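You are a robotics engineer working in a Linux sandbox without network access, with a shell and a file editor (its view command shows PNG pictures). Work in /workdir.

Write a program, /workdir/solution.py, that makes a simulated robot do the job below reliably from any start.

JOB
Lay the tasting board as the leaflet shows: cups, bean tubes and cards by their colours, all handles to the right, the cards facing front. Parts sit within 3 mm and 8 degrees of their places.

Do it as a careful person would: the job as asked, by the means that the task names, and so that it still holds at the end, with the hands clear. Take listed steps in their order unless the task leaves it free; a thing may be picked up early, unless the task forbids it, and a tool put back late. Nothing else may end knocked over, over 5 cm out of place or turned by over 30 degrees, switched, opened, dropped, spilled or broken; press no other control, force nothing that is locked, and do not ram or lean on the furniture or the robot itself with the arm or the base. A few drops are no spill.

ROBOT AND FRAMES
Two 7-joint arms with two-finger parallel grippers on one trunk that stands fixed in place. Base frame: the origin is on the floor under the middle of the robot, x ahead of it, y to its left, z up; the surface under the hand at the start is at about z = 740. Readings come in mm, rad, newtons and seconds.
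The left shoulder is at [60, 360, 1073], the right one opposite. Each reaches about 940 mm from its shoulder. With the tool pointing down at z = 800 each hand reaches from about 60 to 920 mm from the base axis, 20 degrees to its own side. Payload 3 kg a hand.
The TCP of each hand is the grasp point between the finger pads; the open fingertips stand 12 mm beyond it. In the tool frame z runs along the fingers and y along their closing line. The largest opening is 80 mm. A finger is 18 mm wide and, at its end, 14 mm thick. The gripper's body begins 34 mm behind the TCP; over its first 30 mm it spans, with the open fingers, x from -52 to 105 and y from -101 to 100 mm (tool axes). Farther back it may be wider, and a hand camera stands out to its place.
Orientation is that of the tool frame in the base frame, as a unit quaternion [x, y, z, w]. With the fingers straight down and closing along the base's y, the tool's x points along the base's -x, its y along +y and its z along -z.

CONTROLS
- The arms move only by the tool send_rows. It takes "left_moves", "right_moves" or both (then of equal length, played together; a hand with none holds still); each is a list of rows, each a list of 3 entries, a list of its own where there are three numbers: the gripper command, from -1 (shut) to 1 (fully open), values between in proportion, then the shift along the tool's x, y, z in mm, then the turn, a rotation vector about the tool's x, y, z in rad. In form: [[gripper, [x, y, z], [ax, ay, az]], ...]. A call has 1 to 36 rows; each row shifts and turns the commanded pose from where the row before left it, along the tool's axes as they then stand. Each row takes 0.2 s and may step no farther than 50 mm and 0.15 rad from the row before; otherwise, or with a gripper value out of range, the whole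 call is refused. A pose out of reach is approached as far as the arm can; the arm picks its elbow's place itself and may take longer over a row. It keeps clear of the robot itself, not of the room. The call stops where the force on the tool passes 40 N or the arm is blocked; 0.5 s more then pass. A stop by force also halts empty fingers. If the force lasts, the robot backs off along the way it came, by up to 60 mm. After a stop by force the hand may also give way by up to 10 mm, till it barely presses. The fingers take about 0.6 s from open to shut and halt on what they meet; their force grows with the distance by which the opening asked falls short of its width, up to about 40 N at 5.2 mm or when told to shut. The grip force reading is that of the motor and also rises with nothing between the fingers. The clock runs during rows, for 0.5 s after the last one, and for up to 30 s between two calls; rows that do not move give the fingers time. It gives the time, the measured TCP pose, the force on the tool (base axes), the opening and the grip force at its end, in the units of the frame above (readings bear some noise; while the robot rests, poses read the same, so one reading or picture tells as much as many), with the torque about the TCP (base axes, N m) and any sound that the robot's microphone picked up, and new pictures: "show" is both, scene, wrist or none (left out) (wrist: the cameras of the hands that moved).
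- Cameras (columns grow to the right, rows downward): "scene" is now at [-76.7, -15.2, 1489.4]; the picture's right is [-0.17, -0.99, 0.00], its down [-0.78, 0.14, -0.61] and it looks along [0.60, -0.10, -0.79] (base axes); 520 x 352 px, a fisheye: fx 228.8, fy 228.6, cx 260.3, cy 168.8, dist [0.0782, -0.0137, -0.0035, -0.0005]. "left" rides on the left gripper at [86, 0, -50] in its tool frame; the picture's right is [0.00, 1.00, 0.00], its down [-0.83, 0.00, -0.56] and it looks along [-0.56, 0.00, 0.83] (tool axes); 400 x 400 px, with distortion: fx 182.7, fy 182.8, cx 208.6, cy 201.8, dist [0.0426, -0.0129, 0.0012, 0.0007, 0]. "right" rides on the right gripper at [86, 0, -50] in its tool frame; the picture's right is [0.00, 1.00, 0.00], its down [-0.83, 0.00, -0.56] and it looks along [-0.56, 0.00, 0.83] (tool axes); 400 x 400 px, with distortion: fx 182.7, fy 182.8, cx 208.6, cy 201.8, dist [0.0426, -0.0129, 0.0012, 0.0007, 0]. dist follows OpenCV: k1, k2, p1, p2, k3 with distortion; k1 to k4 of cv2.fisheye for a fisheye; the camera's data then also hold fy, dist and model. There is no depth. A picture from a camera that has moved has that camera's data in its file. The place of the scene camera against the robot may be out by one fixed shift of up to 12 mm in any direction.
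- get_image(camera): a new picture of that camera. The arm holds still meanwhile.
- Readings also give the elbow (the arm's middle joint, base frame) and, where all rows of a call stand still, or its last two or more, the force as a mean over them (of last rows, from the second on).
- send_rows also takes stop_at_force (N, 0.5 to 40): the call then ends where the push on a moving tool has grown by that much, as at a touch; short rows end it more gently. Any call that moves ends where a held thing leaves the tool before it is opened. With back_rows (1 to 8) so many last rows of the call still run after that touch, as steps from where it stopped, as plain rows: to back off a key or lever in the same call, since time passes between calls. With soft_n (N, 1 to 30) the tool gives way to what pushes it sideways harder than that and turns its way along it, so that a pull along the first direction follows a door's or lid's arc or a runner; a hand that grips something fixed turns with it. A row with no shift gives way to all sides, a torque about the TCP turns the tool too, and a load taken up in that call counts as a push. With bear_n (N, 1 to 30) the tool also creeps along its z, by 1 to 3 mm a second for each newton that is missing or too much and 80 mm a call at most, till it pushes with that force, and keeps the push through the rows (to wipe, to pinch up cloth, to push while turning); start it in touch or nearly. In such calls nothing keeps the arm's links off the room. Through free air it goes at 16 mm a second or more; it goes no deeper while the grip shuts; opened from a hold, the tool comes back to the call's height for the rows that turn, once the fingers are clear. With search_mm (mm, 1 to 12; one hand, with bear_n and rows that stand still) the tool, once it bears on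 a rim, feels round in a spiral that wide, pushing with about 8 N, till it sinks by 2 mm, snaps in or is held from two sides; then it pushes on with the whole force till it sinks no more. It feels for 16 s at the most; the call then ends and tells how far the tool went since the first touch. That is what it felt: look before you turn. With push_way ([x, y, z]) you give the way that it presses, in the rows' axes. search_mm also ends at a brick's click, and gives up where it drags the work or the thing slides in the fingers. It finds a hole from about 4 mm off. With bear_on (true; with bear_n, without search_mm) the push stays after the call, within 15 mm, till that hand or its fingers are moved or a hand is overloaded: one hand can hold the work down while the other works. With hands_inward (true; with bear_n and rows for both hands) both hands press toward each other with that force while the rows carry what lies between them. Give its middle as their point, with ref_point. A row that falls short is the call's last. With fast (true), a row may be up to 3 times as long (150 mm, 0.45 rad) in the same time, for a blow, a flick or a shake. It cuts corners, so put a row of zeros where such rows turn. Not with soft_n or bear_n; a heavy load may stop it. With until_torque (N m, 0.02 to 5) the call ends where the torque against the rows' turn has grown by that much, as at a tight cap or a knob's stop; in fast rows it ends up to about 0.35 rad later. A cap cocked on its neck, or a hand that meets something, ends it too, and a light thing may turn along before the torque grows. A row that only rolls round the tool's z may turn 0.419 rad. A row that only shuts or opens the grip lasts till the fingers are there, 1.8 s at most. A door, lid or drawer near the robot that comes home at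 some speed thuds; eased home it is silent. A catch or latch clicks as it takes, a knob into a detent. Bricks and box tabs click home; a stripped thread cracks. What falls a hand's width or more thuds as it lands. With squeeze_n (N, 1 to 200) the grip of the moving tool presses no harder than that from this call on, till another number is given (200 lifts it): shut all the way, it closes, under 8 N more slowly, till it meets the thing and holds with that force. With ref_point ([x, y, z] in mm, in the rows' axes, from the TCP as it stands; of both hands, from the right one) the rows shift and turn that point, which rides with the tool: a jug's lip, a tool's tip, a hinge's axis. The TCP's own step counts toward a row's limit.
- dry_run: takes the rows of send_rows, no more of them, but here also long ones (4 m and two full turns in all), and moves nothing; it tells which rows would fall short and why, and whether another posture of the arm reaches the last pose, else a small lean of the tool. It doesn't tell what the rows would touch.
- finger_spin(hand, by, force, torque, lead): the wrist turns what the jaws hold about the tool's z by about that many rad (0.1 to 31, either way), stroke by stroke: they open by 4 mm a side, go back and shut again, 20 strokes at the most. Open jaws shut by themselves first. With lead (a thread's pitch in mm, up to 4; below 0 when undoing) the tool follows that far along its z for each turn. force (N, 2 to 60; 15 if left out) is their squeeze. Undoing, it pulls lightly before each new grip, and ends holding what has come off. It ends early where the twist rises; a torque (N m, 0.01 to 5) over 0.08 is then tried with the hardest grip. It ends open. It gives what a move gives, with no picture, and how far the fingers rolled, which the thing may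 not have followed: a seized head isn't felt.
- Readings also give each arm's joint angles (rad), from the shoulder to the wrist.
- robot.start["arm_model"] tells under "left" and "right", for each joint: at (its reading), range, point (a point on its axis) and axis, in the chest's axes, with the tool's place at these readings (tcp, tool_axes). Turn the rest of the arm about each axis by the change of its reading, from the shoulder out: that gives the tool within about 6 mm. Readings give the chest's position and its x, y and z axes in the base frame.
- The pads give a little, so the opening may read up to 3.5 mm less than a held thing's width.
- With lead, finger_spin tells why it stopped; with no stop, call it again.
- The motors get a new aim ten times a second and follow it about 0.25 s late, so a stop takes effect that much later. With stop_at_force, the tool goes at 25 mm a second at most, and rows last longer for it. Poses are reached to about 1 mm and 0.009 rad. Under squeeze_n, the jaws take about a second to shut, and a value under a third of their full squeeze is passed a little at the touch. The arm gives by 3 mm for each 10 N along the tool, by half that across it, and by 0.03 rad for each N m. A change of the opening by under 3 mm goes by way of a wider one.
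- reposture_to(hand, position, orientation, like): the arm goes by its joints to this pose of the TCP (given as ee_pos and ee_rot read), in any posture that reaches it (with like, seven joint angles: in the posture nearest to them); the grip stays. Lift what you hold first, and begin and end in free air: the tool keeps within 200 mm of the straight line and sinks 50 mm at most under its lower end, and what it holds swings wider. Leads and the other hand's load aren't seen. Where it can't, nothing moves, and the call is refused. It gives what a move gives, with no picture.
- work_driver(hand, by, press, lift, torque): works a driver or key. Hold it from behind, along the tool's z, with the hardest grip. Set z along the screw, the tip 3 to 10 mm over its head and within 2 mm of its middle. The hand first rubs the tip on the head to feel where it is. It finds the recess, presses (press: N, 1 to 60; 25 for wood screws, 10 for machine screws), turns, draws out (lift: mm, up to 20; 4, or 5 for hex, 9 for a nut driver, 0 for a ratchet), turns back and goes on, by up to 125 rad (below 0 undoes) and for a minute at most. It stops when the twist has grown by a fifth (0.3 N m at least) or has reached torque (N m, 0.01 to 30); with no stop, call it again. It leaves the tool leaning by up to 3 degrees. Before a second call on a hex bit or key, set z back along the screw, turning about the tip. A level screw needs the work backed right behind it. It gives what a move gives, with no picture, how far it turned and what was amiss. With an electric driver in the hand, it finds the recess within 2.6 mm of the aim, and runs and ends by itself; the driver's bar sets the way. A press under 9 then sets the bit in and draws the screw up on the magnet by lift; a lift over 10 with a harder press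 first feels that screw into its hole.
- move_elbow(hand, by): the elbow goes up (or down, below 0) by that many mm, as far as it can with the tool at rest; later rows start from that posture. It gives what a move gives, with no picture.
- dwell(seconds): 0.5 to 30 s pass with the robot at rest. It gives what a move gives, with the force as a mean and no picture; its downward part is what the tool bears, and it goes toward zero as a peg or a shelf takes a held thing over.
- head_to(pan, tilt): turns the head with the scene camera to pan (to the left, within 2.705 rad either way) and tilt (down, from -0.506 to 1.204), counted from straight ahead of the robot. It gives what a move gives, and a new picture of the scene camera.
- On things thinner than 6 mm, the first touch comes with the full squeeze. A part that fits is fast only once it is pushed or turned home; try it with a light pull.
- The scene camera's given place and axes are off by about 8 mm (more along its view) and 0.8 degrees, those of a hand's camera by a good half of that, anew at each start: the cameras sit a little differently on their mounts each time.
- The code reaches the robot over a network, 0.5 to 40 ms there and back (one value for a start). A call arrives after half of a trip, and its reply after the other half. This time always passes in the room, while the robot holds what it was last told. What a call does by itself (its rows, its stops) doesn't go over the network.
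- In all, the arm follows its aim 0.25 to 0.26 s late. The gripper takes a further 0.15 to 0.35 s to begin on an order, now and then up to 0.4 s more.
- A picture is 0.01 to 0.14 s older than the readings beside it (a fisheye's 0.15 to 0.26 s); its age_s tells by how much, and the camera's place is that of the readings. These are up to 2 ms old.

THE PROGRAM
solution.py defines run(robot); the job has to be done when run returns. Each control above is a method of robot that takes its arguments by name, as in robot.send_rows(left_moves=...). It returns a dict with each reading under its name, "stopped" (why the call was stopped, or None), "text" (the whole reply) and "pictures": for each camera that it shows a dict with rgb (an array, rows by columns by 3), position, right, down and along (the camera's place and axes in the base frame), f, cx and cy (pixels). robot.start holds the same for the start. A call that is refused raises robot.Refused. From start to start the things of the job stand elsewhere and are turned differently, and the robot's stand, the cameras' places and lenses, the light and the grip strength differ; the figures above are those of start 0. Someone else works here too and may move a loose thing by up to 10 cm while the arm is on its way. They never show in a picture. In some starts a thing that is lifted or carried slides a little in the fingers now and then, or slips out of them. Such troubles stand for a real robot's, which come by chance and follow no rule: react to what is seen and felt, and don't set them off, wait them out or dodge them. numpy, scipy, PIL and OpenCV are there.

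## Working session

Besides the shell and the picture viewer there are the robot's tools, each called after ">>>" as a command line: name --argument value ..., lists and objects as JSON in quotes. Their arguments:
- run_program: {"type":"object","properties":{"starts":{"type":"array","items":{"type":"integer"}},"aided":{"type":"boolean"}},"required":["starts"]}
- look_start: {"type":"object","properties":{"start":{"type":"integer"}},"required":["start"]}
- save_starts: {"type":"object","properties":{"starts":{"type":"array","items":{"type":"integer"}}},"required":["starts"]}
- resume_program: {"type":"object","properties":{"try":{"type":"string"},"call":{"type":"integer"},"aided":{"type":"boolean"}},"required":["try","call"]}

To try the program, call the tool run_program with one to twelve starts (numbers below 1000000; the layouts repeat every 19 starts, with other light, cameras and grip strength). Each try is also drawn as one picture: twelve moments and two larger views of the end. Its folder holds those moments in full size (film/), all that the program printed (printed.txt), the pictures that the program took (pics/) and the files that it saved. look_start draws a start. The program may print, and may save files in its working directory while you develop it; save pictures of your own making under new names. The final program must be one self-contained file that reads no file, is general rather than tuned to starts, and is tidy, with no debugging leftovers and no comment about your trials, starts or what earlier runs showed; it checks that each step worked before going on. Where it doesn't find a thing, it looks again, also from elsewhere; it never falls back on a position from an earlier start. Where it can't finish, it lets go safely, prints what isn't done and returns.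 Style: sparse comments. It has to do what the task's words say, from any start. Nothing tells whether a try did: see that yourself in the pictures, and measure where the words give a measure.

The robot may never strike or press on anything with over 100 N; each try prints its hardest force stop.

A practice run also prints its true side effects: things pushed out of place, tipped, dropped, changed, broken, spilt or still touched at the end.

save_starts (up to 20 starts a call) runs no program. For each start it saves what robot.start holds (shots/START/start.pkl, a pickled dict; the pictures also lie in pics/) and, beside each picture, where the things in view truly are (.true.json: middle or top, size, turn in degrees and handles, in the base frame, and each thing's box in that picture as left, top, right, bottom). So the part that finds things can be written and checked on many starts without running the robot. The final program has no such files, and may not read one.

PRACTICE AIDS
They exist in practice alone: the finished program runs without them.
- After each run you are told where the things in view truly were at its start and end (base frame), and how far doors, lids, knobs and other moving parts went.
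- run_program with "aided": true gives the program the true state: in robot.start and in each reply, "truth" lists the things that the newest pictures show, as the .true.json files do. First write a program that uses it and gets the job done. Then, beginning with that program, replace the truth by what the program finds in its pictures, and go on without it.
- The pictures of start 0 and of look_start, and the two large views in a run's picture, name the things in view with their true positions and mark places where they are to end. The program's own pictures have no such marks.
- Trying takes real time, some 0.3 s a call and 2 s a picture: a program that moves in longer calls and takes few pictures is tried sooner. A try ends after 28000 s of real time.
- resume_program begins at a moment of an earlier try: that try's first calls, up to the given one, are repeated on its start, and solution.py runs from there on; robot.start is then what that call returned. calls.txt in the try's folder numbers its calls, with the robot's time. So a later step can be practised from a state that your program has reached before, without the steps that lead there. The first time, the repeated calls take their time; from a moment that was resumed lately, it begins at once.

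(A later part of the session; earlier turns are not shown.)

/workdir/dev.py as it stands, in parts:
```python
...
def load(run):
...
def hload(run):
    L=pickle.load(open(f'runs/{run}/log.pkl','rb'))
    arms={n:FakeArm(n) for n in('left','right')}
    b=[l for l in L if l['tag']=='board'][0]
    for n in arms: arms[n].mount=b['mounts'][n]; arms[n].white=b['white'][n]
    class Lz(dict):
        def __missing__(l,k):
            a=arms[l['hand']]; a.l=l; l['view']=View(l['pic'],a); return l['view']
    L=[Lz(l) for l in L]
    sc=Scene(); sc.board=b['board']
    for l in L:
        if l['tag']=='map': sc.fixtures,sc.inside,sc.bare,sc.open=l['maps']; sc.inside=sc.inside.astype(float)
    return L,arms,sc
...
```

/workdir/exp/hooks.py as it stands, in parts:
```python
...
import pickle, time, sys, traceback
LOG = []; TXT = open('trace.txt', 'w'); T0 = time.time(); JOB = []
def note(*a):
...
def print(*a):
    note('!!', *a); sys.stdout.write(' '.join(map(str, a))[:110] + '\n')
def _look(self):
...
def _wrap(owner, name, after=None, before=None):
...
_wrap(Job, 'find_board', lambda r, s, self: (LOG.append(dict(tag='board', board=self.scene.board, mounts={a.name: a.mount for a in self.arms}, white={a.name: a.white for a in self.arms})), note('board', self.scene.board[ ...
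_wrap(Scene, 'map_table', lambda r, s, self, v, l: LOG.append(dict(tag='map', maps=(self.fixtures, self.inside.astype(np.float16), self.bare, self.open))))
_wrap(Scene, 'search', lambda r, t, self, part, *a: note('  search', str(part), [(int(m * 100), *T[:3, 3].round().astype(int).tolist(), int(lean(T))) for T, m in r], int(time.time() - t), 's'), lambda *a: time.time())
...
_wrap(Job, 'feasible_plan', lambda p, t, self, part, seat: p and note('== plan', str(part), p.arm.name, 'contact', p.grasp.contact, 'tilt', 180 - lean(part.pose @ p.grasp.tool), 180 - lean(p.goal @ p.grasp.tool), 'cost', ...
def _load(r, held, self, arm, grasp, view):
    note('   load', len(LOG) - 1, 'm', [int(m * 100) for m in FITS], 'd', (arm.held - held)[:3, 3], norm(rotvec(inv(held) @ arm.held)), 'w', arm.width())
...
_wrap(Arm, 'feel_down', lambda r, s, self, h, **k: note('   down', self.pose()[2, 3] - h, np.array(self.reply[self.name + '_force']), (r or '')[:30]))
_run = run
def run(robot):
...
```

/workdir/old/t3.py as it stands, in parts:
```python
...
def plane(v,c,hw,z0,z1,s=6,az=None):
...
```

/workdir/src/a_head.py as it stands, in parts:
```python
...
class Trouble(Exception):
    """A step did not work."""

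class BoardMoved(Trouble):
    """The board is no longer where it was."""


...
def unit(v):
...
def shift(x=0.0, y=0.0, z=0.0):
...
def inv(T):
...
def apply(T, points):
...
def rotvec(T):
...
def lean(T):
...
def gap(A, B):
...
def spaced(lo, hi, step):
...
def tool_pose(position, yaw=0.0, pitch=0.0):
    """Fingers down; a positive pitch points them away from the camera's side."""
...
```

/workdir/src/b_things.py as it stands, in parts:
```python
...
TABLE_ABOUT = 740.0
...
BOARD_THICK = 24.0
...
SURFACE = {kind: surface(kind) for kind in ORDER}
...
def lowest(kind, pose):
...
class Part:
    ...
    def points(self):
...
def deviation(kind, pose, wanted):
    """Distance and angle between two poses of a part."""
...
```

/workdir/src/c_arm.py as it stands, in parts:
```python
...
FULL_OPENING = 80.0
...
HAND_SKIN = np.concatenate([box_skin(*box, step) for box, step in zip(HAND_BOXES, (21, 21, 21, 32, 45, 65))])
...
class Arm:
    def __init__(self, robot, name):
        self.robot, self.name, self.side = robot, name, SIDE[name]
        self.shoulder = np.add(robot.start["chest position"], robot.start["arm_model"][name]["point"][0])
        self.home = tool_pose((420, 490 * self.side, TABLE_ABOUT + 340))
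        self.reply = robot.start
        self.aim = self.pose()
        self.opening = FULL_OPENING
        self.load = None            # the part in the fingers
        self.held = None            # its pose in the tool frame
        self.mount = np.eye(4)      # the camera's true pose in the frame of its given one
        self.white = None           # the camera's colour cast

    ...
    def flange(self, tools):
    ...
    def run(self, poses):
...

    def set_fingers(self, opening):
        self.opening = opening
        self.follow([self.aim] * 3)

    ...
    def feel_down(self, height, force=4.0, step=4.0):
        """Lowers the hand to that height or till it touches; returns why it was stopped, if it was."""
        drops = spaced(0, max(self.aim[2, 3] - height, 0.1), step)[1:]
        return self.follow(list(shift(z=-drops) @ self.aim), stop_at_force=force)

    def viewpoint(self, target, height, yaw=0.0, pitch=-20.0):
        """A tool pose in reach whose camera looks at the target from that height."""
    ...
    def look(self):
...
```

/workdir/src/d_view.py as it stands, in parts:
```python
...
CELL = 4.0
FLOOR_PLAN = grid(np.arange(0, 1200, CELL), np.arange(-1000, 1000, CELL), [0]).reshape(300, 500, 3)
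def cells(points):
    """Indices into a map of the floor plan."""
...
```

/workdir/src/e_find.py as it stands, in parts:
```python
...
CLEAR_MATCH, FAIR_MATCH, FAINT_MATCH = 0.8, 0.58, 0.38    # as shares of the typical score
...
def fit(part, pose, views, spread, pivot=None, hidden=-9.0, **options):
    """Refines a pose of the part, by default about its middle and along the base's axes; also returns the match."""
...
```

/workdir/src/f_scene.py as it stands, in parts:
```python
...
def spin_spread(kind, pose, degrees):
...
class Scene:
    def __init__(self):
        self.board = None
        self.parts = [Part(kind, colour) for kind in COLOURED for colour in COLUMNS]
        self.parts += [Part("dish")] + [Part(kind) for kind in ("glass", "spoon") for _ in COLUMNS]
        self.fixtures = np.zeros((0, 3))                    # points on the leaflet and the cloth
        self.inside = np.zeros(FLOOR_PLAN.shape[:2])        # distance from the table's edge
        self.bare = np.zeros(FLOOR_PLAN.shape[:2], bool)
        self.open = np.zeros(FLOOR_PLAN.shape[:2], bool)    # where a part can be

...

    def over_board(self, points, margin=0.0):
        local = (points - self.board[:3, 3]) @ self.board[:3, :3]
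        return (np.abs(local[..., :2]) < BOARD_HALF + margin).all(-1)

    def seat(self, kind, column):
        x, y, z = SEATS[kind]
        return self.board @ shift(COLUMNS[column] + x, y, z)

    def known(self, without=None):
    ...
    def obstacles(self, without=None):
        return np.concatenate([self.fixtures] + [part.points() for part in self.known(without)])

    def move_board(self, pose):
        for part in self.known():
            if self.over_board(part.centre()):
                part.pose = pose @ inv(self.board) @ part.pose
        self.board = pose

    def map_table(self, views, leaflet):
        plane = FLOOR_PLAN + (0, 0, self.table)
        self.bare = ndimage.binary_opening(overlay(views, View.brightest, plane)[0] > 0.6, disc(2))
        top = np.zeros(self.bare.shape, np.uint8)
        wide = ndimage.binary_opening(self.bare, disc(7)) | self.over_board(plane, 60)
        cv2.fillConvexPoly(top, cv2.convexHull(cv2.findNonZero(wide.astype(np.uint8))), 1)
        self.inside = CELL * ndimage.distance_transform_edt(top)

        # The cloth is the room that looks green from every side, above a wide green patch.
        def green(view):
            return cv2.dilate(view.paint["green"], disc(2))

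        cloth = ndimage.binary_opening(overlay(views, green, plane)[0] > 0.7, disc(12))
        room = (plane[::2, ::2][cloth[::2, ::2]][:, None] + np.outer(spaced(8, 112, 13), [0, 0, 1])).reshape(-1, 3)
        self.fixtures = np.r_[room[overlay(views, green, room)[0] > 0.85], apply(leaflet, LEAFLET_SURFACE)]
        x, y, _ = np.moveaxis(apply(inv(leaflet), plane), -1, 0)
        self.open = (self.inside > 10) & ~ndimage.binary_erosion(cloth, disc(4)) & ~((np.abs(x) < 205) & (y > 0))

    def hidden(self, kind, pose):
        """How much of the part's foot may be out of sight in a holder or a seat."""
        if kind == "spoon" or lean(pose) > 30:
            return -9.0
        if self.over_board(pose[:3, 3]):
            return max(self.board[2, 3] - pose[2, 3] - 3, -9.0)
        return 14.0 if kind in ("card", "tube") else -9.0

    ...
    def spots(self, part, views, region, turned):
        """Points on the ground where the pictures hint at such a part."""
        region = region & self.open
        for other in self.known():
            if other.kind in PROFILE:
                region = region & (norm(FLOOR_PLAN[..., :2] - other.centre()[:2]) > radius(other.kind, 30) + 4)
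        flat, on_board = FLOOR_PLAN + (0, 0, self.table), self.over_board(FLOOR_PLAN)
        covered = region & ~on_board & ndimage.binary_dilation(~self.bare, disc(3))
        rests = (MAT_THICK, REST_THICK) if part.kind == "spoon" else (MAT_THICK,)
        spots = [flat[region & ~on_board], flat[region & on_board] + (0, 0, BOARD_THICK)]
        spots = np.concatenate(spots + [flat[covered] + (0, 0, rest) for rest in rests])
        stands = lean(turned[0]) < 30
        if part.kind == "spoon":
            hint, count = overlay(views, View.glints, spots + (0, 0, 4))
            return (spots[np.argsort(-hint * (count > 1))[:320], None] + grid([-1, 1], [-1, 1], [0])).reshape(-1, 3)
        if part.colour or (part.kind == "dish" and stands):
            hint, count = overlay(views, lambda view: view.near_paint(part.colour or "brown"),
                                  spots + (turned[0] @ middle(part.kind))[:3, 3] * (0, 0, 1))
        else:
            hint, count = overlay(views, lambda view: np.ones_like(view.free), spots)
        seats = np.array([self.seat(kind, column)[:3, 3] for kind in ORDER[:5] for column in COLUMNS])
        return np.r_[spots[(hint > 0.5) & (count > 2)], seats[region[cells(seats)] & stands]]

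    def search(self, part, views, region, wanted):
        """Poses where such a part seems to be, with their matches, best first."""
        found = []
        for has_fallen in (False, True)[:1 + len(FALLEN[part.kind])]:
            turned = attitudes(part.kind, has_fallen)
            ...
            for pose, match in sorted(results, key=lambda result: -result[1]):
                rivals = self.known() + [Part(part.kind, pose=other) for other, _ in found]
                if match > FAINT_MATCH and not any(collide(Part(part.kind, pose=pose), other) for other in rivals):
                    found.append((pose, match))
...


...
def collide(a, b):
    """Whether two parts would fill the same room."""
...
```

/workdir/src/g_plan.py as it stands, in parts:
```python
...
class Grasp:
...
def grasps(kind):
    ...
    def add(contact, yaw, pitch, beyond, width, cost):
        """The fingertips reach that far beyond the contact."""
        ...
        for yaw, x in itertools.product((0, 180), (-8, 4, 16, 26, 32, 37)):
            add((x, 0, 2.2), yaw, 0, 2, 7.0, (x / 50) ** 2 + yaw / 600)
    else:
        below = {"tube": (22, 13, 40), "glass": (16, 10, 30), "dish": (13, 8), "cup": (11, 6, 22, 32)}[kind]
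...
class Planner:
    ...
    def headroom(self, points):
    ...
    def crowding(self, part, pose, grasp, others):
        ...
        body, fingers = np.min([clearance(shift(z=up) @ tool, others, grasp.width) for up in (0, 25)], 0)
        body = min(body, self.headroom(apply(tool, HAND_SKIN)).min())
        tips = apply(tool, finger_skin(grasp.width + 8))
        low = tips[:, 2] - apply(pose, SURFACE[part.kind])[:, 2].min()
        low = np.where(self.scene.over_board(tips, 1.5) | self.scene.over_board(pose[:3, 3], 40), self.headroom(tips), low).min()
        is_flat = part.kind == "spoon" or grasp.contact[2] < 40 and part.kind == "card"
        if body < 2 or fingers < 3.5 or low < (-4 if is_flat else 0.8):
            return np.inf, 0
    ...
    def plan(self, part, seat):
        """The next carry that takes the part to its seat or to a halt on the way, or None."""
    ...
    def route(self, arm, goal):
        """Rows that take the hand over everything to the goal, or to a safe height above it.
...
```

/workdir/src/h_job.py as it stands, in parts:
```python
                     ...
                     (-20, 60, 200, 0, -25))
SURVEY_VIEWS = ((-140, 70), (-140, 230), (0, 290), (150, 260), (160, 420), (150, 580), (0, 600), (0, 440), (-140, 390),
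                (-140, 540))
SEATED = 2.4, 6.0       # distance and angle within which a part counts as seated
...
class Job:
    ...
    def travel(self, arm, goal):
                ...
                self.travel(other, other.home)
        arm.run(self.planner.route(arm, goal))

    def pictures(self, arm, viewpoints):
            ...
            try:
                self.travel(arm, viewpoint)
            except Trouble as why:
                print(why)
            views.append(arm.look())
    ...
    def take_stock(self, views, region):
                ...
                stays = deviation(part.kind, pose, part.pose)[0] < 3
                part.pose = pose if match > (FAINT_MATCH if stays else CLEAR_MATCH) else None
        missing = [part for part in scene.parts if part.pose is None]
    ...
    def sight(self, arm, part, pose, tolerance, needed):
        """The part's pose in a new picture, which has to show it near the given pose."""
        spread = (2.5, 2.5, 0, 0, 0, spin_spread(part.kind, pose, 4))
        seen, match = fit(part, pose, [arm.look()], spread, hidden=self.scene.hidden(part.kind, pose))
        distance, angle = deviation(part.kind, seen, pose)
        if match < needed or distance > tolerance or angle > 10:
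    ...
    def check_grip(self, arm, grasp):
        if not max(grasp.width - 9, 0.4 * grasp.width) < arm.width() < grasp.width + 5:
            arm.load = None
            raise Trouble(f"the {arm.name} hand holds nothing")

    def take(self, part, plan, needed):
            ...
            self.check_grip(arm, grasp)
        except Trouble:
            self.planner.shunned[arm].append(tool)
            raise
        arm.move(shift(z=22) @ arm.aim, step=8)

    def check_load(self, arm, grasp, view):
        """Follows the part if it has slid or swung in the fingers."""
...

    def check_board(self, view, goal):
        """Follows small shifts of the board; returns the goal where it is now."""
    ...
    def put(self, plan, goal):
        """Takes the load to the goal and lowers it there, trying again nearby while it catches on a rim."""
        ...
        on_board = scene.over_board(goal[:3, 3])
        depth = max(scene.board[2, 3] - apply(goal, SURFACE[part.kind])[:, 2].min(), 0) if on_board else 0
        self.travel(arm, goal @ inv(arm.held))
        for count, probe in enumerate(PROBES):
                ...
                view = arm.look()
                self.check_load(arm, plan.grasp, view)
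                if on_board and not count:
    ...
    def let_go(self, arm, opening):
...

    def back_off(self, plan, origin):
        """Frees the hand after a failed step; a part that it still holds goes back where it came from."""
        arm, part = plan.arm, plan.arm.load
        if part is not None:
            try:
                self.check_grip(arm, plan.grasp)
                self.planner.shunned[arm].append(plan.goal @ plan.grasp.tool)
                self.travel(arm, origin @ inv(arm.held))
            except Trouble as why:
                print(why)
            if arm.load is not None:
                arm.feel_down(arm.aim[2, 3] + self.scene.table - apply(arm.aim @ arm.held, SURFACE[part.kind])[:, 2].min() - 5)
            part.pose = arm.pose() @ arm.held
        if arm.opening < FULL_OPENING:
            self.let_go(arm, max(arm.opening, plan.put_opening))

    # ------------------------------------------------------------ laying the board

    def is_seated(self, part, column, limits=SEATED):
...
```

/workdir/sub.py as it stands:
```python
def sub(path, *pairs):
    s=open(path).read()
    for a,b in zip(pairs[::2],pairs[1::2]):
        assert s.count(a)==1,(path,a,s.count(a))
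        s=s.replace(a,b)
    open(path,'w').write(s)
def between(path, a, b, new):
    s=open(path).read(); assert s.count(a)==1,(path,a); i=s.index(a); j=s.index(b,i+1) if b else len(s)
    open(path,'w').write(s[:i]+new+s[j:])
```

```bash
cd /workdir && export OMP_NUM_THREADS=1 && python - <<'E'
from sub import *
sub('src/c_arm.py','tool_pose((420, 490 * self.side, TABLE_ABOUT + 340))','tool_pose((380, 420 * self.side, TABLE_ABOUT + 350))',
'drops = spaced(0, max(self.aim[2, 3] - height, 0.1), step)[1:]','drops = spaced(0, max(self.pose()[2, 3] - height, 0.1), step)[1:]',
'''    def set_fingers(self''','''    def raise_elbow(self):
        """The elbow creeps outward in long reaches, where it could meet a wall."""
        across = unit(np.cross([0, 0, 1], self.flange(self.aim)))
        if abs((self.reply[self.name + "_elbow"] - self.shoulder) @ across) > 70:
            self.reply = self.robot.move_elbow(hand=self.name, by=200)

    def set_fingers(self''')
sub('src/f_scene.py','''    def seat(self''','''    def ends(self):
        """The table's two ends along y; a wall may stand there."""
        top = FLOOR_PLAN[self.inside > 30]
        return (top[:, 1].min() - 30, top[:, 1].max() + 30) if len(top) else (-np.inf, np.inf)

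    def seat(self''',
'''        spots = [flat[region & ~on_board], flat[region & on_board] + (0, 0, BOARD_THICK)]
''','''        stands = lean(turned[0]) < 30
        spots = [flat[region & ~on_board], flat[region & on_board & ~(stands and part.kind == "card")] + (0, 0, BOARD_THICK)]
''','''        stands = lean(turned[0]) < 30
        if part.kind == "spoon":''','''        if part.kind == "spoon":''')
sub('src/f_scene.py','flat[region & on_board & ~(stands and part.kind == "card")]','flat[region & on_board & (part.kind != "card" or not stands)]',
'''    def ends(self):
        """The table's two ends along y; a wall may stand there."""
        top = FLOOR_PLAN[self.inside > 30]
        return (top[:, 1].min() - 30, top[:, 1].max() + 30) if len(top) else (-np.inf, np.inf)

''','',
'''        self.inside = np.zeros(FLOOR_PLAN.shape[:2])        # distance from the table's edge
''','''        self.phantoms = []                                  # sightings that a grasp has proved false
        self.ends = np.array([-np.inf, np.inf])             # of the table, along y; a wall may stand there
        self.inside = np.zeros(FLOOR_PLAN.shape[:2])        # distance from the table's edge
''',
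'''        self.inside = CELL * ndimage.distance_transform_edt(top)
''','''        self.inside = CELL * ndimage.distance_transform_edt(top)
        self.ends = plane[cells(self.board[:3, 3])[0], top[cells(self.board[:3, 3])[0]] > 0, 1][[0, -1]]
''',
'''        if self.over_board(pose[:3, 3]):
            return max(''','''        if self.over_board(pose[:3, 3]):
            return max(''',
'''                rivals = self.known() + [Part''','''                rivals = self.known() + [other for other in self.phantoms if other.kind == part.kind]
                rivals += [Part''',
'''    def over_board(self, points, margin=0.0):
        local =''','''    def over_board(self, points, margin=0.0):
        local =''',
'return np.concatenate([self.fixtures] + [part.points() for part in self.known(without)])','return np.concatenate([self.fixtures] + [part.points() for part in self.known(without)])')
sub('src/g_plan.py','''            add((x, 0, 2.2), yaw, 0, 2, 7.0, (x / 50) ** 2 + yaw / 600)
''','''            add((x, 0, 2.2), yaw, 0, 3.3, 7.0, (x / 50) ** 2 + yaw / 600)
        for yaw in (0, 180):
            add((-32.5, 0, 4.5), yaw, 0, 2.5, 18.0, 2.5)
''',
'''        body = min(body, self.headroom(apply(tool, HAND_SKIN)).min())
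''','''        skin = apply(tool, HAND_SKIN)
        body = min(body, self.headroom(skin).min(), ((skin[:, 1:2] - self.scene.ends) * (1, -1)).min() - 25)
''','low < (-4 if is_flat else 0.8)','low < (-1.5 if is_flat else 0.8)',
'''apply(pose, SURFACE[part.kind])[:, 2].min()
''','''lowest(part.kind, pose)
''')
sub('src/h_job.py','((-140, 70), (-140, 230), (0, 290), (150, 260), (160, 420), (150, 580), (0, 600), (0, 440), (-140, 390),\n                (-140, 540))',
'((-140, 70), (-140, 220), (0, 280), (150, 250), (160, 390), (150, 530), (0, 540), (0, 410), (-140, 370),\n                (-140, 510))',
'''        arm.run(self.planner.route(arm, goal))
''','''        arm.raise_elbow()
        arm.run(self.planner.route(arm, goal))
''',
'''            try:
                self.travel(arm, viewpoint)
''','''            viewpoint[1, 3] = np.clip(viewpoint[1, 3], *(self.scene.ends + (170, -170)))
            try:
                self.travel(arm, viewpoint)
''',
'''        spread = (2.5, 2.5, 0, 0, 0, spin_spread(part.kind, pose, 4))
        seen, match = fit(part, pose, [arm.look()], spread, hidden=self.scene.hidden(part.kind, pose))
''','''        spread = (3, 3, 0, 0, 0, spin_spread(part.kind, pose, 2))
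        seen, match = fit(part, pose, [arm.look()], spread, hidden=self.scene.hidden(part.kind, pose), prior=0.02)
''',
'''            arm.load = None
            raise Trouble(f"the {arm.name} hand holds nothing")''','''            arm.load.pose, arm.load = arm.pose() @ arm.held, None
            raise EmptyHand(f"the {arm.name} hand holds nothing")''',
'''        except Trouble:
            self.planner.shunned[arm].append(tool)
            raise
''','''        except EmptyHand:
            self.planner.shunned[arm].append(tool)
            self.scene.doubt(part)
            raise
''',
'self.check_load(arm, plan.grasp, view)','self.check_load(arm, view)',
'''        depth = max(scene.board[2, 3] - apply(goal, SURFACE[part.kind])[:, 2].min(), 0) if on_board else 0
''','''        depth = max(scene.hidden(part.kind, goal) + 3, 0)
''')
between('src/h_job.py','    def check_load(','    def check_board','''    def check_load(self, arm, view):
        """Follows the part if it has slid or swung in the fingers."""
        part, tool = arm.load, arm.pose()
        pose, pivot = tool @ arm.held, tool @ shift(z=3)
        seen, match = fit(part, pose, [view], (1, 0.6, 1, 0, 1.2, 0), pivot, levels=(1, 1, 0, 0, 0), prior=0.015)
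        for slide in [shift(z=-down) for down in (0, 7, 14)] + [shift(*tool[:3, 0] * along) for along in (-9, 9)]:
            other, better = fit(part, slide @ pose, [view], (3.5, 0.5, 3.5, 0, 7, 0), pivot, levels=(2, 2, 2, 1, 1, 1, 0, 0, 0))
            if better > match + 0.15:
                seen, match = other, better
        distance, angle = deviation(part.kind, seen, pose)
        if match > FAINT_MATCH and (distance > 1.8 or angle > 3):
            arm.held = inv(tool) @ seen

''')
between('src/h_job.py','    def back_off(','    # ------------------------------------------------------------ laying','''    def back_off(self, plan, origin):
        """Frees the hand after a failed step; a part that it still holds goes back where it came from."""
        arm, part = plan.arm, plan.arm.load
        try:
            if part is not None:
                self.check_grip(arm, plan.grasp)
                self.planner.shunned[arm].append(plan.goal @ plan.grasp.tool)
                self.put(plan, origin)
        except Trouble as why:
            print(why)
            if arm.load is not None:
                arm.feel_down(arm.pose()[2, 3] + self.scene.table - lowest(part.kind, arm.pose() @ arm.held) - 5)
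        if arm.load is not None:
            part.pose = arm.pose() @ arm.held
        if arm.opening < FULL_OPENING:
            self.let_go(arm, max(arm.opening, plan.put_opening))

''')
sub('src/a_head.py','''class BoardMoved(Trouble):''','''class EmptyHand(Trouble):
    """The fingers closed on nothing, or lost what they held."""


class BoardMoved(Trouble):''')
sub('src/f_scene.py','''        self.phantoms = []                                  # sightings that a grasp has proved false
''','''        self.missed = []                                    # sightings where the fingers closed on nothing
''','''                rivals = self.known() + [other for other in self.phantoms if other.kind == part.kind]
                rivals += [Part''','''                rivals = self.known() + [Part''',
'''                if match > FAINT_MATCH and not any(collide(''','''                if match > FAINT_MATCH and not self.is_phantom(part.kind, pose) and not any(collide(''',
'''    def move_board(self''','''    def is_phantom(self, kind, pose):
        return sum(other.kind == kind and gap(other.pose, pose) < 12 for other in self.missed) > 2

    def doubt(self, part):
        self.missed.append(Part(part.kind, pose=part.pose))

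    def move_board(self''')
sub('src/h_job.py','part.pose = pose if match > (FAINT_MATCH if stays else CLEAR_MATCH) else None','''is_there = match > (FAINT_MATCH if stays else CLEAR_MATCH) and not scene.is_phantom(part.kind, pose)
                part.pose = pose if is_there else None''')
sub('exp/hooks.py','def _load(r, held, self, arm, grasp, view):','def _load(r, held, self, arm, view):',
'''    note('!!', *a); sys.stdout''','''    note('!!', *a); COUNT.append(1)
    if len(COUNT) > 16 or time.time() - T0 > LIMIT: raise SystemError('dev guard')
    sys.stdout''','JOB = []','JOB = []; COUNT = []; LIMIT = 2400',
'''_run = run''','''def _elbow(r, clock, self):
    if self.reply['clock'] != clock: note('   elbow', self.name, np.array(self.reply[self.name + '_elbow']), (self.pose() - self.aim)[:3, 3])
_wrap(Arm, 'raise_elbow', _elbow, lambda self: self.reply['clock'])
def _ran(r, s, self, poses):
    if gap(self.pose(), self.aim) > 2.5: note('   off', self.name, (self.pose() - self.aim)[:3, 3], rotvec(self.pose() @ inv(self.aim)))
_wrap(Arm, 'run', _ran)
_run = run''',"maps=(self.fixtures, self.inside.astype(np.float16), self.bare, self.open)","maps=(self.fixtures, self.inside.astype(np.float16), self.bare, self.open), ends=self.ends")
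sub('dev.py',"sc.inside=sc.inside.astype(float)","sc.inside=sc.inside.astype(float); sc.ends=l.get('ends',sc.ends)")
E
./mk.sh; timeout 500 python t_p.py 013_start15 013_start3
```

```text
1561 solution.py
15 2s card:r1.7/h11[4s] card:r2.1/h12 card:r2.0/h11/t15,15 tube:r0.9/h11 tube:r1.2/h24 tube:r1.6/h11 glass:r2.7/h34/t15,15 glass:l1.7/h11 glass:l1.0/h11 dish:l0.7/h13 cup NONE cup:l3.6/h19 cup:l2.6/h19 spoon:r3.6/h34 spoon:r2.8/h53/t0,6 spoon:r3.5/h48/t0,6
3 2s card:l2.9/h12 card:r3.1/h12 card:r1.6/h12/t15,15 tube:r2.6/h12/t15,15 tube:r1.7/h12 tube:r0.9/h12 glass:l0.5/h12 glass:l0.8/h12 glass:l1.3/h15 dish:l2.2/h13 cup:l1.5/h39/t15,15 cup:l2.3/h12 cup:l2.5/h19/t15,15 spoon:r4.9/h27/t0,6 spoon:r4.2/h26/t0,6 spoon:r3.6/h23/t0,6
```

```bash
cd /workdir && ls && wc -l src/*.py && cat mk.sh && cat exp/hooks.py
```

```text
dev.py
exp
lm.py
mk.sh
mont.py
o1.txt
o2.txt
old
pics
plot.py
runs
shots
solution.py
src
start0
sub.py
t_b.py
t_f.py
t_f2.py
t_g.py
t_l.py
t_m.py
t_p.py
t_s.py
t_s2.py
trace.txt
v
  117 src/a_head.py
  102 src/b_things.py
  183 src/c_arm.py
  202 src/d_view.py
  206 src/e_find.py
  171 src/f_scene.py
  228 src/g_plan.py
  352 src/h_job.py
 1561 total
#!/bin/bash
# mk.sh [extra files]: builds solution.py
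cd /workdir && cat src/*.py "$@" > solution.py && python -c "import solution" && wc -l solution.py


# ======== development hooks
import pickle, time, sys, traceback
LOG = []; TXT = open('trace.txt', 'w'); T0 = time.time(); JOB = []; COUNT = []; LIMIT = 2400
def note(*a):
    TXT.write(' '.join(str(np.round(x, 1).tolist() if isinstance(x, (np.ndarray, float, np.floating)) else x) for x in a) + '\n'); TXT.flush()
def print(*a):
    note('!!', *a); COUNT.append(1)
    if len(COUNT) > 16 or time.time() - T0 > LIMIT: raise SystemError('dev guard')
    sys.stdout.write(' '.join(map(str, a))[:110] + '\n')
def _look(self):
    r = self.robot.get_image(camera=self.name); f = sys._getframe(1); tag = f.f_code.co_name
    if tag in ('sight', 'pictures'):
        f = f.f_back; tag = f.f_code.co_name
    LOG.append(dict(tag=tag, hand=self.name, pic=r['pictures'][self.name], truth=r.get('truth'), tool=self.pose(), width=self.width(), held=self.held, load=self.load and (self.load.kind, self.load.colour),
                    parts=[(p.kind, p.colour, p.pose) for p in JOB[0].scene.parts], board=JOB[0].scene.board, clock=self.reply['clock']))
    return View(r['pictures'][self.name], self)
Arm.look = _look
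def _wrap(owner, name, after=None, before=None):
    old = getattr(owner, name) if owner else globals()[name]
    def new(*a, **k):
        state = before(*a, **k) if before else None
        r = old(*a, **k)
        if after: after(r, state, *a, **k)
        return r
    setattr(owner, name, new) if owner else globals().__setitem__(name, new)
def _fit(r, _, part, pose, views, *a, **k):
    if sys._getframe(2).f_code.co_name == 'sight': note('   sight', len(LOG) - 1, str(part), 'm', int(r[1] * 100), 'd', np.array(deviation(part.kind, r[0], pose)))
    FITS.append(r[1])
FITS = []
_wrap(None, 'fit', _fit)
_wrap(Job, '__init__', lambda r, s, self, robot: JOB.append(self))
_wrap(Job, 'find_board', lambda r, s, self: (LOG.append(dict(tag='board', board=self.scene.board, mounts={a.name: a.mount for a in self.arms}, white={a.name: a.white for a in self.arms})), note('board', self.scene.board[:3, 3], heading(self.scene.board))))
_wrap(Scene, 'map_table', lambda r, s, self, v, l: LOG.append(dict(tag='map', maps=(self.fixtures, self.inside.astype(np.float16), self.bare, self.open), ends=self.ends)))
_wrap(Scene, 'search', lambda r, t, self, part, *a: note('  search', str(part), [(int(m * 100), *T[:3, 3].round().astype(int).tolist(), int(lean(T))) for T, m in r], int(time.time() - t), 's'), lambda *a: time.time())
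_wrap(Scene, 'measure', lambda r, s, self, part, pose, views: sys._getframe(2).f_code.co_name == 'take_stock' and note('  measure', len(LOG) - 1, str(part), int(r[1] * 100), r[0][:3, 3], 'd', np.array(deviation(part.kind, r[0], pose))))
_wrap(Job, 'feasible_plan', lambda p, t, self, part, seat: p and note('== plan', str(part), p.arm.name, 'contact', p.grasp.contact, 'tilt', 180 - lean(part.pose @ p.grasp.tool), 180 - lean(p.goal @ p.grasp.tool), 'cost', p.cost, 'seat' if gap(p.goal, seat) < 8 else 'HALT', 'shun', sum(map(len, self.planner.shunned.values())), 'took', time.time() - t, 'real', int(time.time() - T0)), lambda *a: time.time())
def _load(r, held, self, arm, view):
    note('   load', len(LOG) - 1, 'm', [int(m * 100) for m in FITS], 'd', (arm.held - held)[:3, 3], norm(rotvec(inv(held) @ arm.held)), 'w', arm.width())
_wrap(Job, 'check_load', _load, lambda self, arm, *a: (FITS.clear(), arm.held)[1])
_wrap(None, 'fit_board', lambda r, s, views, board, *a, **k: note('   board fit', len(views), int(r[1] * 100), (r[0] - board)[:2, 3]))
_wrap(Arm, 'feel_down', lambda r, s, self, h, **k: note('   down', self.pose()[2, 3] - h, np.array(self.reply[self.name + '_force']), (r or '')[:30]))
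def _elbow(r, clock, self):
    if self.reply['clock'] != clock: note('   elbow', self.name, np.array(self.reply[self.name + '_elbow']), (self.pose() - self.aim)[:3, 3])
_wrap(Arm, 'raise_elbow', _elbow, lambda self: self.reply['clock'])
def _ran(r, s, self, poses):
    if gap(self.pose(), self.aim) > 2.5: note('   off', self.name, (self.pose() - self.aim)[:3, 3], rotvec(self.pose() @ inv(self.aim)))
_wrap(Arm, 'run', _ran)
_run = run
def run(robot):
    LOG.append(dict(tag='start', truth=robot.start.get('truth')))
    try: _run(robot)
    except Exception: note(traceback.format_exc()); raise
    finally:
        note('real', int(time.time() - T0)); pickle.dump(LOG, open('log.pkl', 'wb'))
```

```bash
cd /workdir && cat src/a_head.py src/b_things.py src/c_arm.py
```

```text
"""Lays the tasting board in the leaflet's order: cards, tubes, glasses, sugar dish, cups, spoons.

Lengths are in mm, angles in degrees, poses are 4 x 4 matrices in the base frame.
The board's frame lies in the middle of its top, x to its right and y to its back.
"""
import itertools
from dataclasses import dataclass
from functools import cached_property

import cv2
import numpy as np
from scipy import ndimage
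from scipy.optimize import least_squares
from scipy.spatial import cKDTree
from scipy.spatial.transform import Rotation


class Trouble(Exception):
    """A step did not work."""


class EmptyHand(Trouble):
    """The fingers closed on nothing, or lost what they held."""


class BoardMoved(Trouble):
    """The board is no longer where it was."""


# ---------------------------------------------------------------- geometry

def norm(v):
    return np.linalg.norm(v, axis=-1)


def unit(v):
    return v / np.maximum(norm(v), 1e-9)[..., None]


def wrap(angle):
    return (angle + 180) % 360 - 180


def shift(x=0.0, y=0.0, z=0.0):
    v = np.stack(np.broadcast_arrays(x, y, z), -1)
    T = np.tile(np.eye(4), v.shape[:-1] + (1, 1))
    T[..., :3, 3] = v
    return T


def turn(x=0.0, y=0.0, z=0.0):
    v = np.stack(np.broadcast_arrays(x, y, z), -1)
    T = np.tile(np.eye(4), v.shape[:-1] + (1, 1))
    T[..., :3, :3] = Rotation.from_rotvec(v.reshape(-1, 3), degrees=True).as_matrix().reshape(v.shape + (3,))
    return T


def inv(T):
    return np.linalg.inv(T)


def apply(T, points):
    return points @ np.swapaxes(T[..., :3, :3], -1, -2) + T[..., None, :3, 3]


def rotvec(T):
    return Rotation.from_matrix(T[..., :3, :3]).as_rotvec(degrees=True)


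def heading(T):
    return np.degrees(np.arctan2(T[..., 1, 0] - T[..., 0, 1], T[..., 0, 0] + T[..., 1, 1]))


def lean(T):
    return np.degrees(np.arccos(np.clip(T[..., 2, 2], -1, 1)))


def gap(A, B):
    return norm(A[..., :3, 3] - B[..., :3, 3])


def grid(*axes):
    return np.stack(np.meshgrid(*axes, indexing="ij"), -1).reshape(-1, len(axes)).astype(float)


def spaced(lo, hi, step):
    return np.linspace(lo, hi, int(np.ceil(abs(hi - lo) / step)) + 1)


def ring(radius, z, count):
    a = (np.arange(count) + 0.5) * 2 * np.pi / count
    return np.c_[radius * np.cos(a), radius * np.sin(a), np.full(count, float(z))]


def maximise(value, spread, stages, count=160, prior=0.004):
    """Cross-entropy search, drawn towards zero by the prior; value(x, stage) rates many rows of parameters at once."""
    random = np.random.default_rng(0)
    size = len(spread)
    mean, cov = np.zeros(size), np.eye(size)
    for stage in stages:
        x = random.multivariate_normal(mean, cov + 1e-5 * np.eye(size), count, method="cholesky")
        x[0] = mean
        x *= np.greater(spread, 0)
        best = x[np.argsort(prior * (x * x).sum(1) - value(x * spread, stage))[:count // 10]]
        mean = np.average(best, 0, np.arange(len(best), 0, -1.0) ** 2)
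        cov = 0.1 * cov + 0.9 * np.cov(best.T)
    return mean * spread


DOWN = turn(y=180)


def tool_pose(position, yaw=0.0, pitch=0.0):
    """Fingers down; a positive pitch points them away from the camera's side."""
    return shift(*position) @ turn(z=yaw) @ DOWN @ turn(y=-pitch)


# ---------------------------------------------------------------- the board and its parts

TABLE_ABOUT = 740.0
BOARD_HALF = np.array([200.0, 105.0])
BOARD_THICK = 24.0
MAT_THICK = 8.0
REST_THICK = 16.0
COLUMNS = {"red": -136.0, "green": -28.0, "blue": 80.0}
ORDER = ("card", "tube", "glass", "dish", "cup", "spoon")
COLOURED = ("card", "tube", "cup")
SPINS_FREELY = ("tube", "glass", "dish")

# A part's frame lies at its foot with z up; x runs along a card or towards a handle, and a card faces -y.
SEATS = {"card": (0, 82, -14), "tube": (28, 30, -18), "glass": (-22, 30, -10),
         "dish": (84, -38, -10), "cup": (-6, -38, -10), "spoon": (0, -87, -2.5)}
HEIGHT = {"card": 62, "tube": 86, "glass": 72, "dish": 42, "cup": 52, "spoon": 5.5}
PROFILE = {"tube": ((0, 86), (11, 11)), "glass": ((0, 72), (19.5, 23.2)),
           "dish": ((0, 42), (21.5, 25)), "cup": ((0, 15, 32, 52), (17, 22, 25.5, 27.5))}
CUP_HANDLE = grid([30, 35, 40, 45], [-3.5, 3.5], spaced(24, 48, 6))


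def radius(kind, z):
    return np.interp(z, *PROFILE[kind])


def surface(kind):
    if kind == "card":
        return grid(spaced(-30, 30, 6), [-1, 1], spaced(0, 62, 7))
    if kind == "spoon":
        return np.r_[grid(spaced(-20, 46, 6), [-3, 3], [1, 4]), ring(1, 5, 12) * [13, 8.5, 1] - [33, 0, 0], [[-33, 0, 0]]]
    top = HEIGHT[kind]
    rings = [ring(radius(kind, z), z, int(radius(kind, z) * 0.9)) for z in spaced(0, top, 10)]
    rings += [ring(radius(kind, top) / 2, z, 6) for z in (0, top)]
    return np.concatenate(rings + [CUP_HANDLE] * (kind == "cup"))


SURFACE = {kind: surface(kind) for kind in ORDER}


def middle(kind):
    return shift(z=HEIGHT[kind] / 2)


def lowest(kind, pose):
    return apply(pose, SURFACE[kind])[:, 2].min()


def resting(kind, attitude):
    """The part's pose in that attitude, on a level surface and with its middle over the origin."""
    T = attitude @ inv(middle(kind))
    return shift(z=-lowest(kind, T)) @ T


def fallen(kind):
    if kind == "card":
        return [resting(kind, turn(x=side)) for side in (-90, 90)]
    if kind == "spoon":
        return []
    taper = np.degrees(np.arctan2(radius(kind, HEIGHT[kind]) - radius(kind, 0), HEIGHT[kind]))
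    return [resting(kind, turn(y=90 - taper) @ turn(z=spin)) for spin in ((-62, 62) if kind == "cup" else (0,))]


FALLEN = {kind: fallen(kind) for kind in ORDER}


def levelled(kind, pose):
    """The pose turned about the part's middle into the nearest attitude in which it can rest."""
    up = pose[2, :3]
    ups = np.array([T[2, :3] for T in [np.eye(4)] + FALLEN[kind]])
    if kind in SPINS_FREELY:
        ups = np.c_[np.outer(norm(ups[:, :2]), unit(up[:2])), ups[:, 2]]
    wanted = ups[(ups @ up).argmax()]
    angle = np.degrees(np.arccos(min(wanted @ up, 1)))
    return pose @ middle(kind) @ turn(*unit(np.cross(wanted, up)) * angle) @ inv(middle(kind))


@dataclass(eq=False)
class Part:
    kind: str
    colour: str = None
    pose: np.ndarray = None     # None while it is not known where the part is

    def __str__(self):
        return f"{self.colour} {self.kind}" if self.colour else self.kind

    @property
    def paint(self):
        return "pale" if self.kind == "spoon" else self.colour

    def points(self):
        return apply(self.pose, SURFACE[self.kind])

    def centre(self):
        return (self.pose @ middle(self.kind))[:3, 3]


def deviation(kind, pose, wanted):
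    """Distance and angle between two poses of a part."""
    error = inv(wanted @ middle(kind)) @ pose @ middle(kind)
    return norm(error[:3, 3]), lean(error) if kind in SPINS_FREELY else norm(rotvec(error))


# ---------------------------------------------------------------- arms

SIDE = {"left": 1, "right": -1}
CAMERA_AT = np.array([86.0, 0.0, -50.0])
CAMERA_AXIS = np.array([-0.5623, 0.0, 0.8269])
FULL_OPENING = 80.0

# Palm, rear box, camera, its stalk and the wrist, as boxes in the tool frame.
HAND_BOXES = np.array([[[-20, -102, -112], [20, 102, -35]], [[-53, -18, -86], [-20, 18, -46]],
                       [[74, -16, -86], [112, 16, -48]], [[20, -6, -100], [74, 6, -68]],
                       [[-70, -92, -165], [48, 48, -108]], [[-65, -65, -290], [65, 65, -165]]], float)


def box_skin(lo, hi, step):
    points = grid(*(spaced(a, b, step) for a, b in zip(lo, hi)))
    return points[((points == lo) | (points == hi)).any(1)]


HAND_SKIN = np.concatenate([box_skin(*box, step) for box, step in zip(HAND_BOXES, (21, 21, 21, 32, 45, 65))])


def finger_skin(opening):
    half = opening / 2
    return np.concatenate([grid([-9, 9], [s * half, s * (half + thick)], [z])
                           for s in (-1, 1) for z, thick in ((12, 14.5), (-5, 20), (-23, 26))])


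def box_distance(offset, half):
    return norm(np.maximum(np.abs(offset) - half, 0))


def clearance(tool, points, opening):
    """Least distance to the points from the hand's body, and from its fingers."""
    q = (points - tool[:3, 3]) @ tool[:3, :3]
    q = q[(np.abs(q[:, 0] - 22) < 115) & (np.abs(q[:, 1]) < 125) & (q[:, 2] < 35)]
    body = box_distance(q[:, None] - HAND_BOXES.mean(1), np.ptp(HAND_BOXES, axis=1) / 2)
    half = np.c_[np.full(len(q), 9.5), np.interp(q[:, 2], [-23, 12], [13, 7.3]), np.full(len(q), 23.5)]
    fingers = box_distance(np.c_[q[:, 0], np.abs(q[:, 1]) - opening / 2 - half[:, 1], q[:, 2] + 11.5], half)
    return body.min(initial=23), fingers.min(initial=23)


def wound(p):
    """Tool poses from rows of position, yaw and tilt."""
    x, y, z, yaw, roll, pitch = np.moveaxis(p, -1, 0)
    return shift(x, y, z) @ turn(z=yaw) @ DOWN @ turn(roll, pitch)


def paced(line, step):
    """Tool poses along a line of unwound poses, one a row, with a soft start and end."""
    legs = np.diff(line, axis=0)
    rows = np.r_[0, np.cumsum(np.maximum(norm(legs[:, :3]) / step, (np.abs(legs[:, 3]) + norm(legs[:, 4:])) / 8))]
    for count in itertools.count(1):
        speeds = np.minimum(np.minimum(np.arange(count), np.arange(count)[::-1]) + 1, 3) / 3
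        if speeds.sum() >= rows[-1]:
            at = np.cumsum(speeds) / speeds.sum() * rows[-1]
            return list(wound(np.stack([np.interp(at, rows, column) for column in line.T], 1)))


class Arm:
    def __init__(self, robot, name):
        self.robot, self.name, self.side = robot, name, SIDE[name]
        self.shoulder = np.add(robot.start["chest position"], robot.start["arm_model"][name]["point"][0])
        self.home = tool_pose((380, 420 * self.side, TABLE_ABOUT + 350))
        self.reply = robot.start
        self.aim = self.pose()
        self.opening = FULL_OPENING
        self.load = None            # the part in the fingers
        self.held = None            # its pose in the tool frame
        self.mount = np.eye(4)      # the camera's true pose in the frame of its given one
        self.white = None           # the camera's colour cast

    def pose(self):
        T = shift(*self.reply[self.name + "_ee_pos"])
        T[:3, :3] = Rotation.from_quat(self.reply[self.name + "_ee_rot"]).as_matrix()
        return T

    def width(self):
        return self.reply[self.name + "_width"]

    def flange(self, tools):
        return tools[..., :3, 3] - 207 * tools[..., :3, 2] - self.shoulder

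    def easiest_yaw(self, tools):
        flange = self.flange(tools)
        return np.degrees(np.arctan2(flange[..., 1], flange[..., 0])) - 45 * self.side

    def twist(self, tools):
        return wrap(heading(tools @ DOWN) - self.easiest_yaw(tools))

    def strain(self, tools):
        """A cost for each tool pose: 0 in easy reach, infinite where the arm cannot get."""
        flange, z = self.flange(tools), tools[..., :3, 2]
        reach = np.hypot(norm(np.cross(flange, z)) - 88, (flange * z).sum(-1))
        outward = (unit(flange[..., :2]) * z[..., :2]).sum(-1)
        excess = np.maximum([(reach - 665) / 42, (360 - norm(flange)) / 55, (outward - 0.6) / 0.22], 0)
        cost = (excess ** 2).sum(0) + np.maximum(np.abs(self.twist(tools)) / 35 - 3.4, 0) ** 2
        return np.where((excess > 1).any(0), np.inf, cost)

    def unwound(self, start, end):
        """Two poses as rows of position, yaw and tilt, with the yaw counted the way the wrist can turn."""
        ends = np.array([start, end])
        yaw = self.easiest_yaw(ends) + self.twist(ends)
        if abs(wrap(yaw[1] - yaw[0])) < 25:
            yaw[1] = yaw[0] + wrap(yaw[1] - yaw[0])
        return np.c_[ends[:, :3, 3], yaw, rotvec(inv(turn(z=yaw) @ DOWN) @ ends)[:, :2]]

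    def rows(self, poses):
        """Rows through the poses, rounded as the robot rounds them, and the aim that they end at."""
        grip = float(np.clip(self.opening / 40 - 1, -1, 1))
        aim, rows = self.aim, []
        for pose in poses:
            step = inv(aim) @ pose
            move, spin = step[:3, 3].round(1), np.radians(rotvec(step)).round(3)
            rows.append([grip, move.tolist(), spin.tolist()])
            aim = aim @ shift(*move) @ turn(*np.degrees(spin))
        return {self.name + "_moves": rows}, aim

    def can_reach(self, *tools):
        """Asks the robot whether the hand could go through these poses from where it is."""
        lines = (self.unwound(a, b) for a, b in zip((self.aim,) + tools, tools))
        poses = [T for line in lines for T in wound(np.linspace(*line, 4)[1:])]
        try:
            return "would fall short" not in self.robot.dry_run(**self.rows(poses)[0])["text"]
        except self.robot.Refused:
            return False

    def follow(self, poses, **options):
        """Runs through the poses, one a row; returns why it was stopped, if it was."""
        for first in range(0, len(poses), 36):
            rows, aim = self.rows(poses[first:first + 36])
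            self.reply = self.robot.send_rows(**rows, **options)
            why = self.reply["stopped"] or ("out of reach" if "out of reach" in self.reply["text"] else None)
            self.aim = self.pose() if why else aim
            if why:
                return why
        return None

    def run(self, poses):
        why = self.follow(poses + poses[-1:])
        if why:
            raise Trouble(f"the {self.name} arm stopped: {why}")

    def move(self, goal, step=44.0):
        self.run(paced(self.unwound(self.aim, goal), step))

    def raise_elbow(self):
        """The elbow creeps outward in long reaches, where it could meet a wall."""
        across = unit(np.cross([0, 0, 1], self.flange(self.aim)))
        if abs((self.reply[self.name + "_elbow"] - self.shoulder) @ across) > 70:
            self.reply = self.robot.move_elbow(hand=self.name, by=200)

    def set_fingers(self, opening):
        self.opening = opening
        self.follow([self.aim] * 3)

    def settle(self, target, tolerance=0.5):
        """Trims the aim sideways until the measured place is the target's."""
        for _ in range(4):
            error = target[:2, 3] - self.pose()[:2, 3]
            if norm(error) < tolerance:
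                return
            self.follow([shift(*np.clip(0.7 * error, -3, 3)) @ self.aim])

    def feel_down(self, height, force=4.0, step=4.0):
        """Lowers the hand to that height or till it touches; returns why it was stopped, if it was."""
        drops = spaced(0, max(self.pose()[2, 3] - height, 0.1), step)[1:]
        return self.follow(list(shift(z=-drops) @ self.aim), stop_at_force=force)

    def viewpoint(self, target, height, yaw=0.0, pitch=-20.0):
        """A tool pose in reach whose camera looks at the target from that height."""
        T = tool_pose((0, 0, 0), yaw, pitch)
        axis = T[:3, :3] @ CAMERA_AXIS
        T[:3, 3] = target + axis * height / axis[2] - T[:3, :3] @ CAMERA_AT
        for _ in range(60):
            if self.strain(T) < 0.5:
                break
            T[:2, 3] += 12 * unit(self.shoulder[:2] + (450, 0) - T[:2, 3])
        return T

    def look(self):
        return View(self.robot.get_image(camera=self.name)["pictures"][self.name], self)
```

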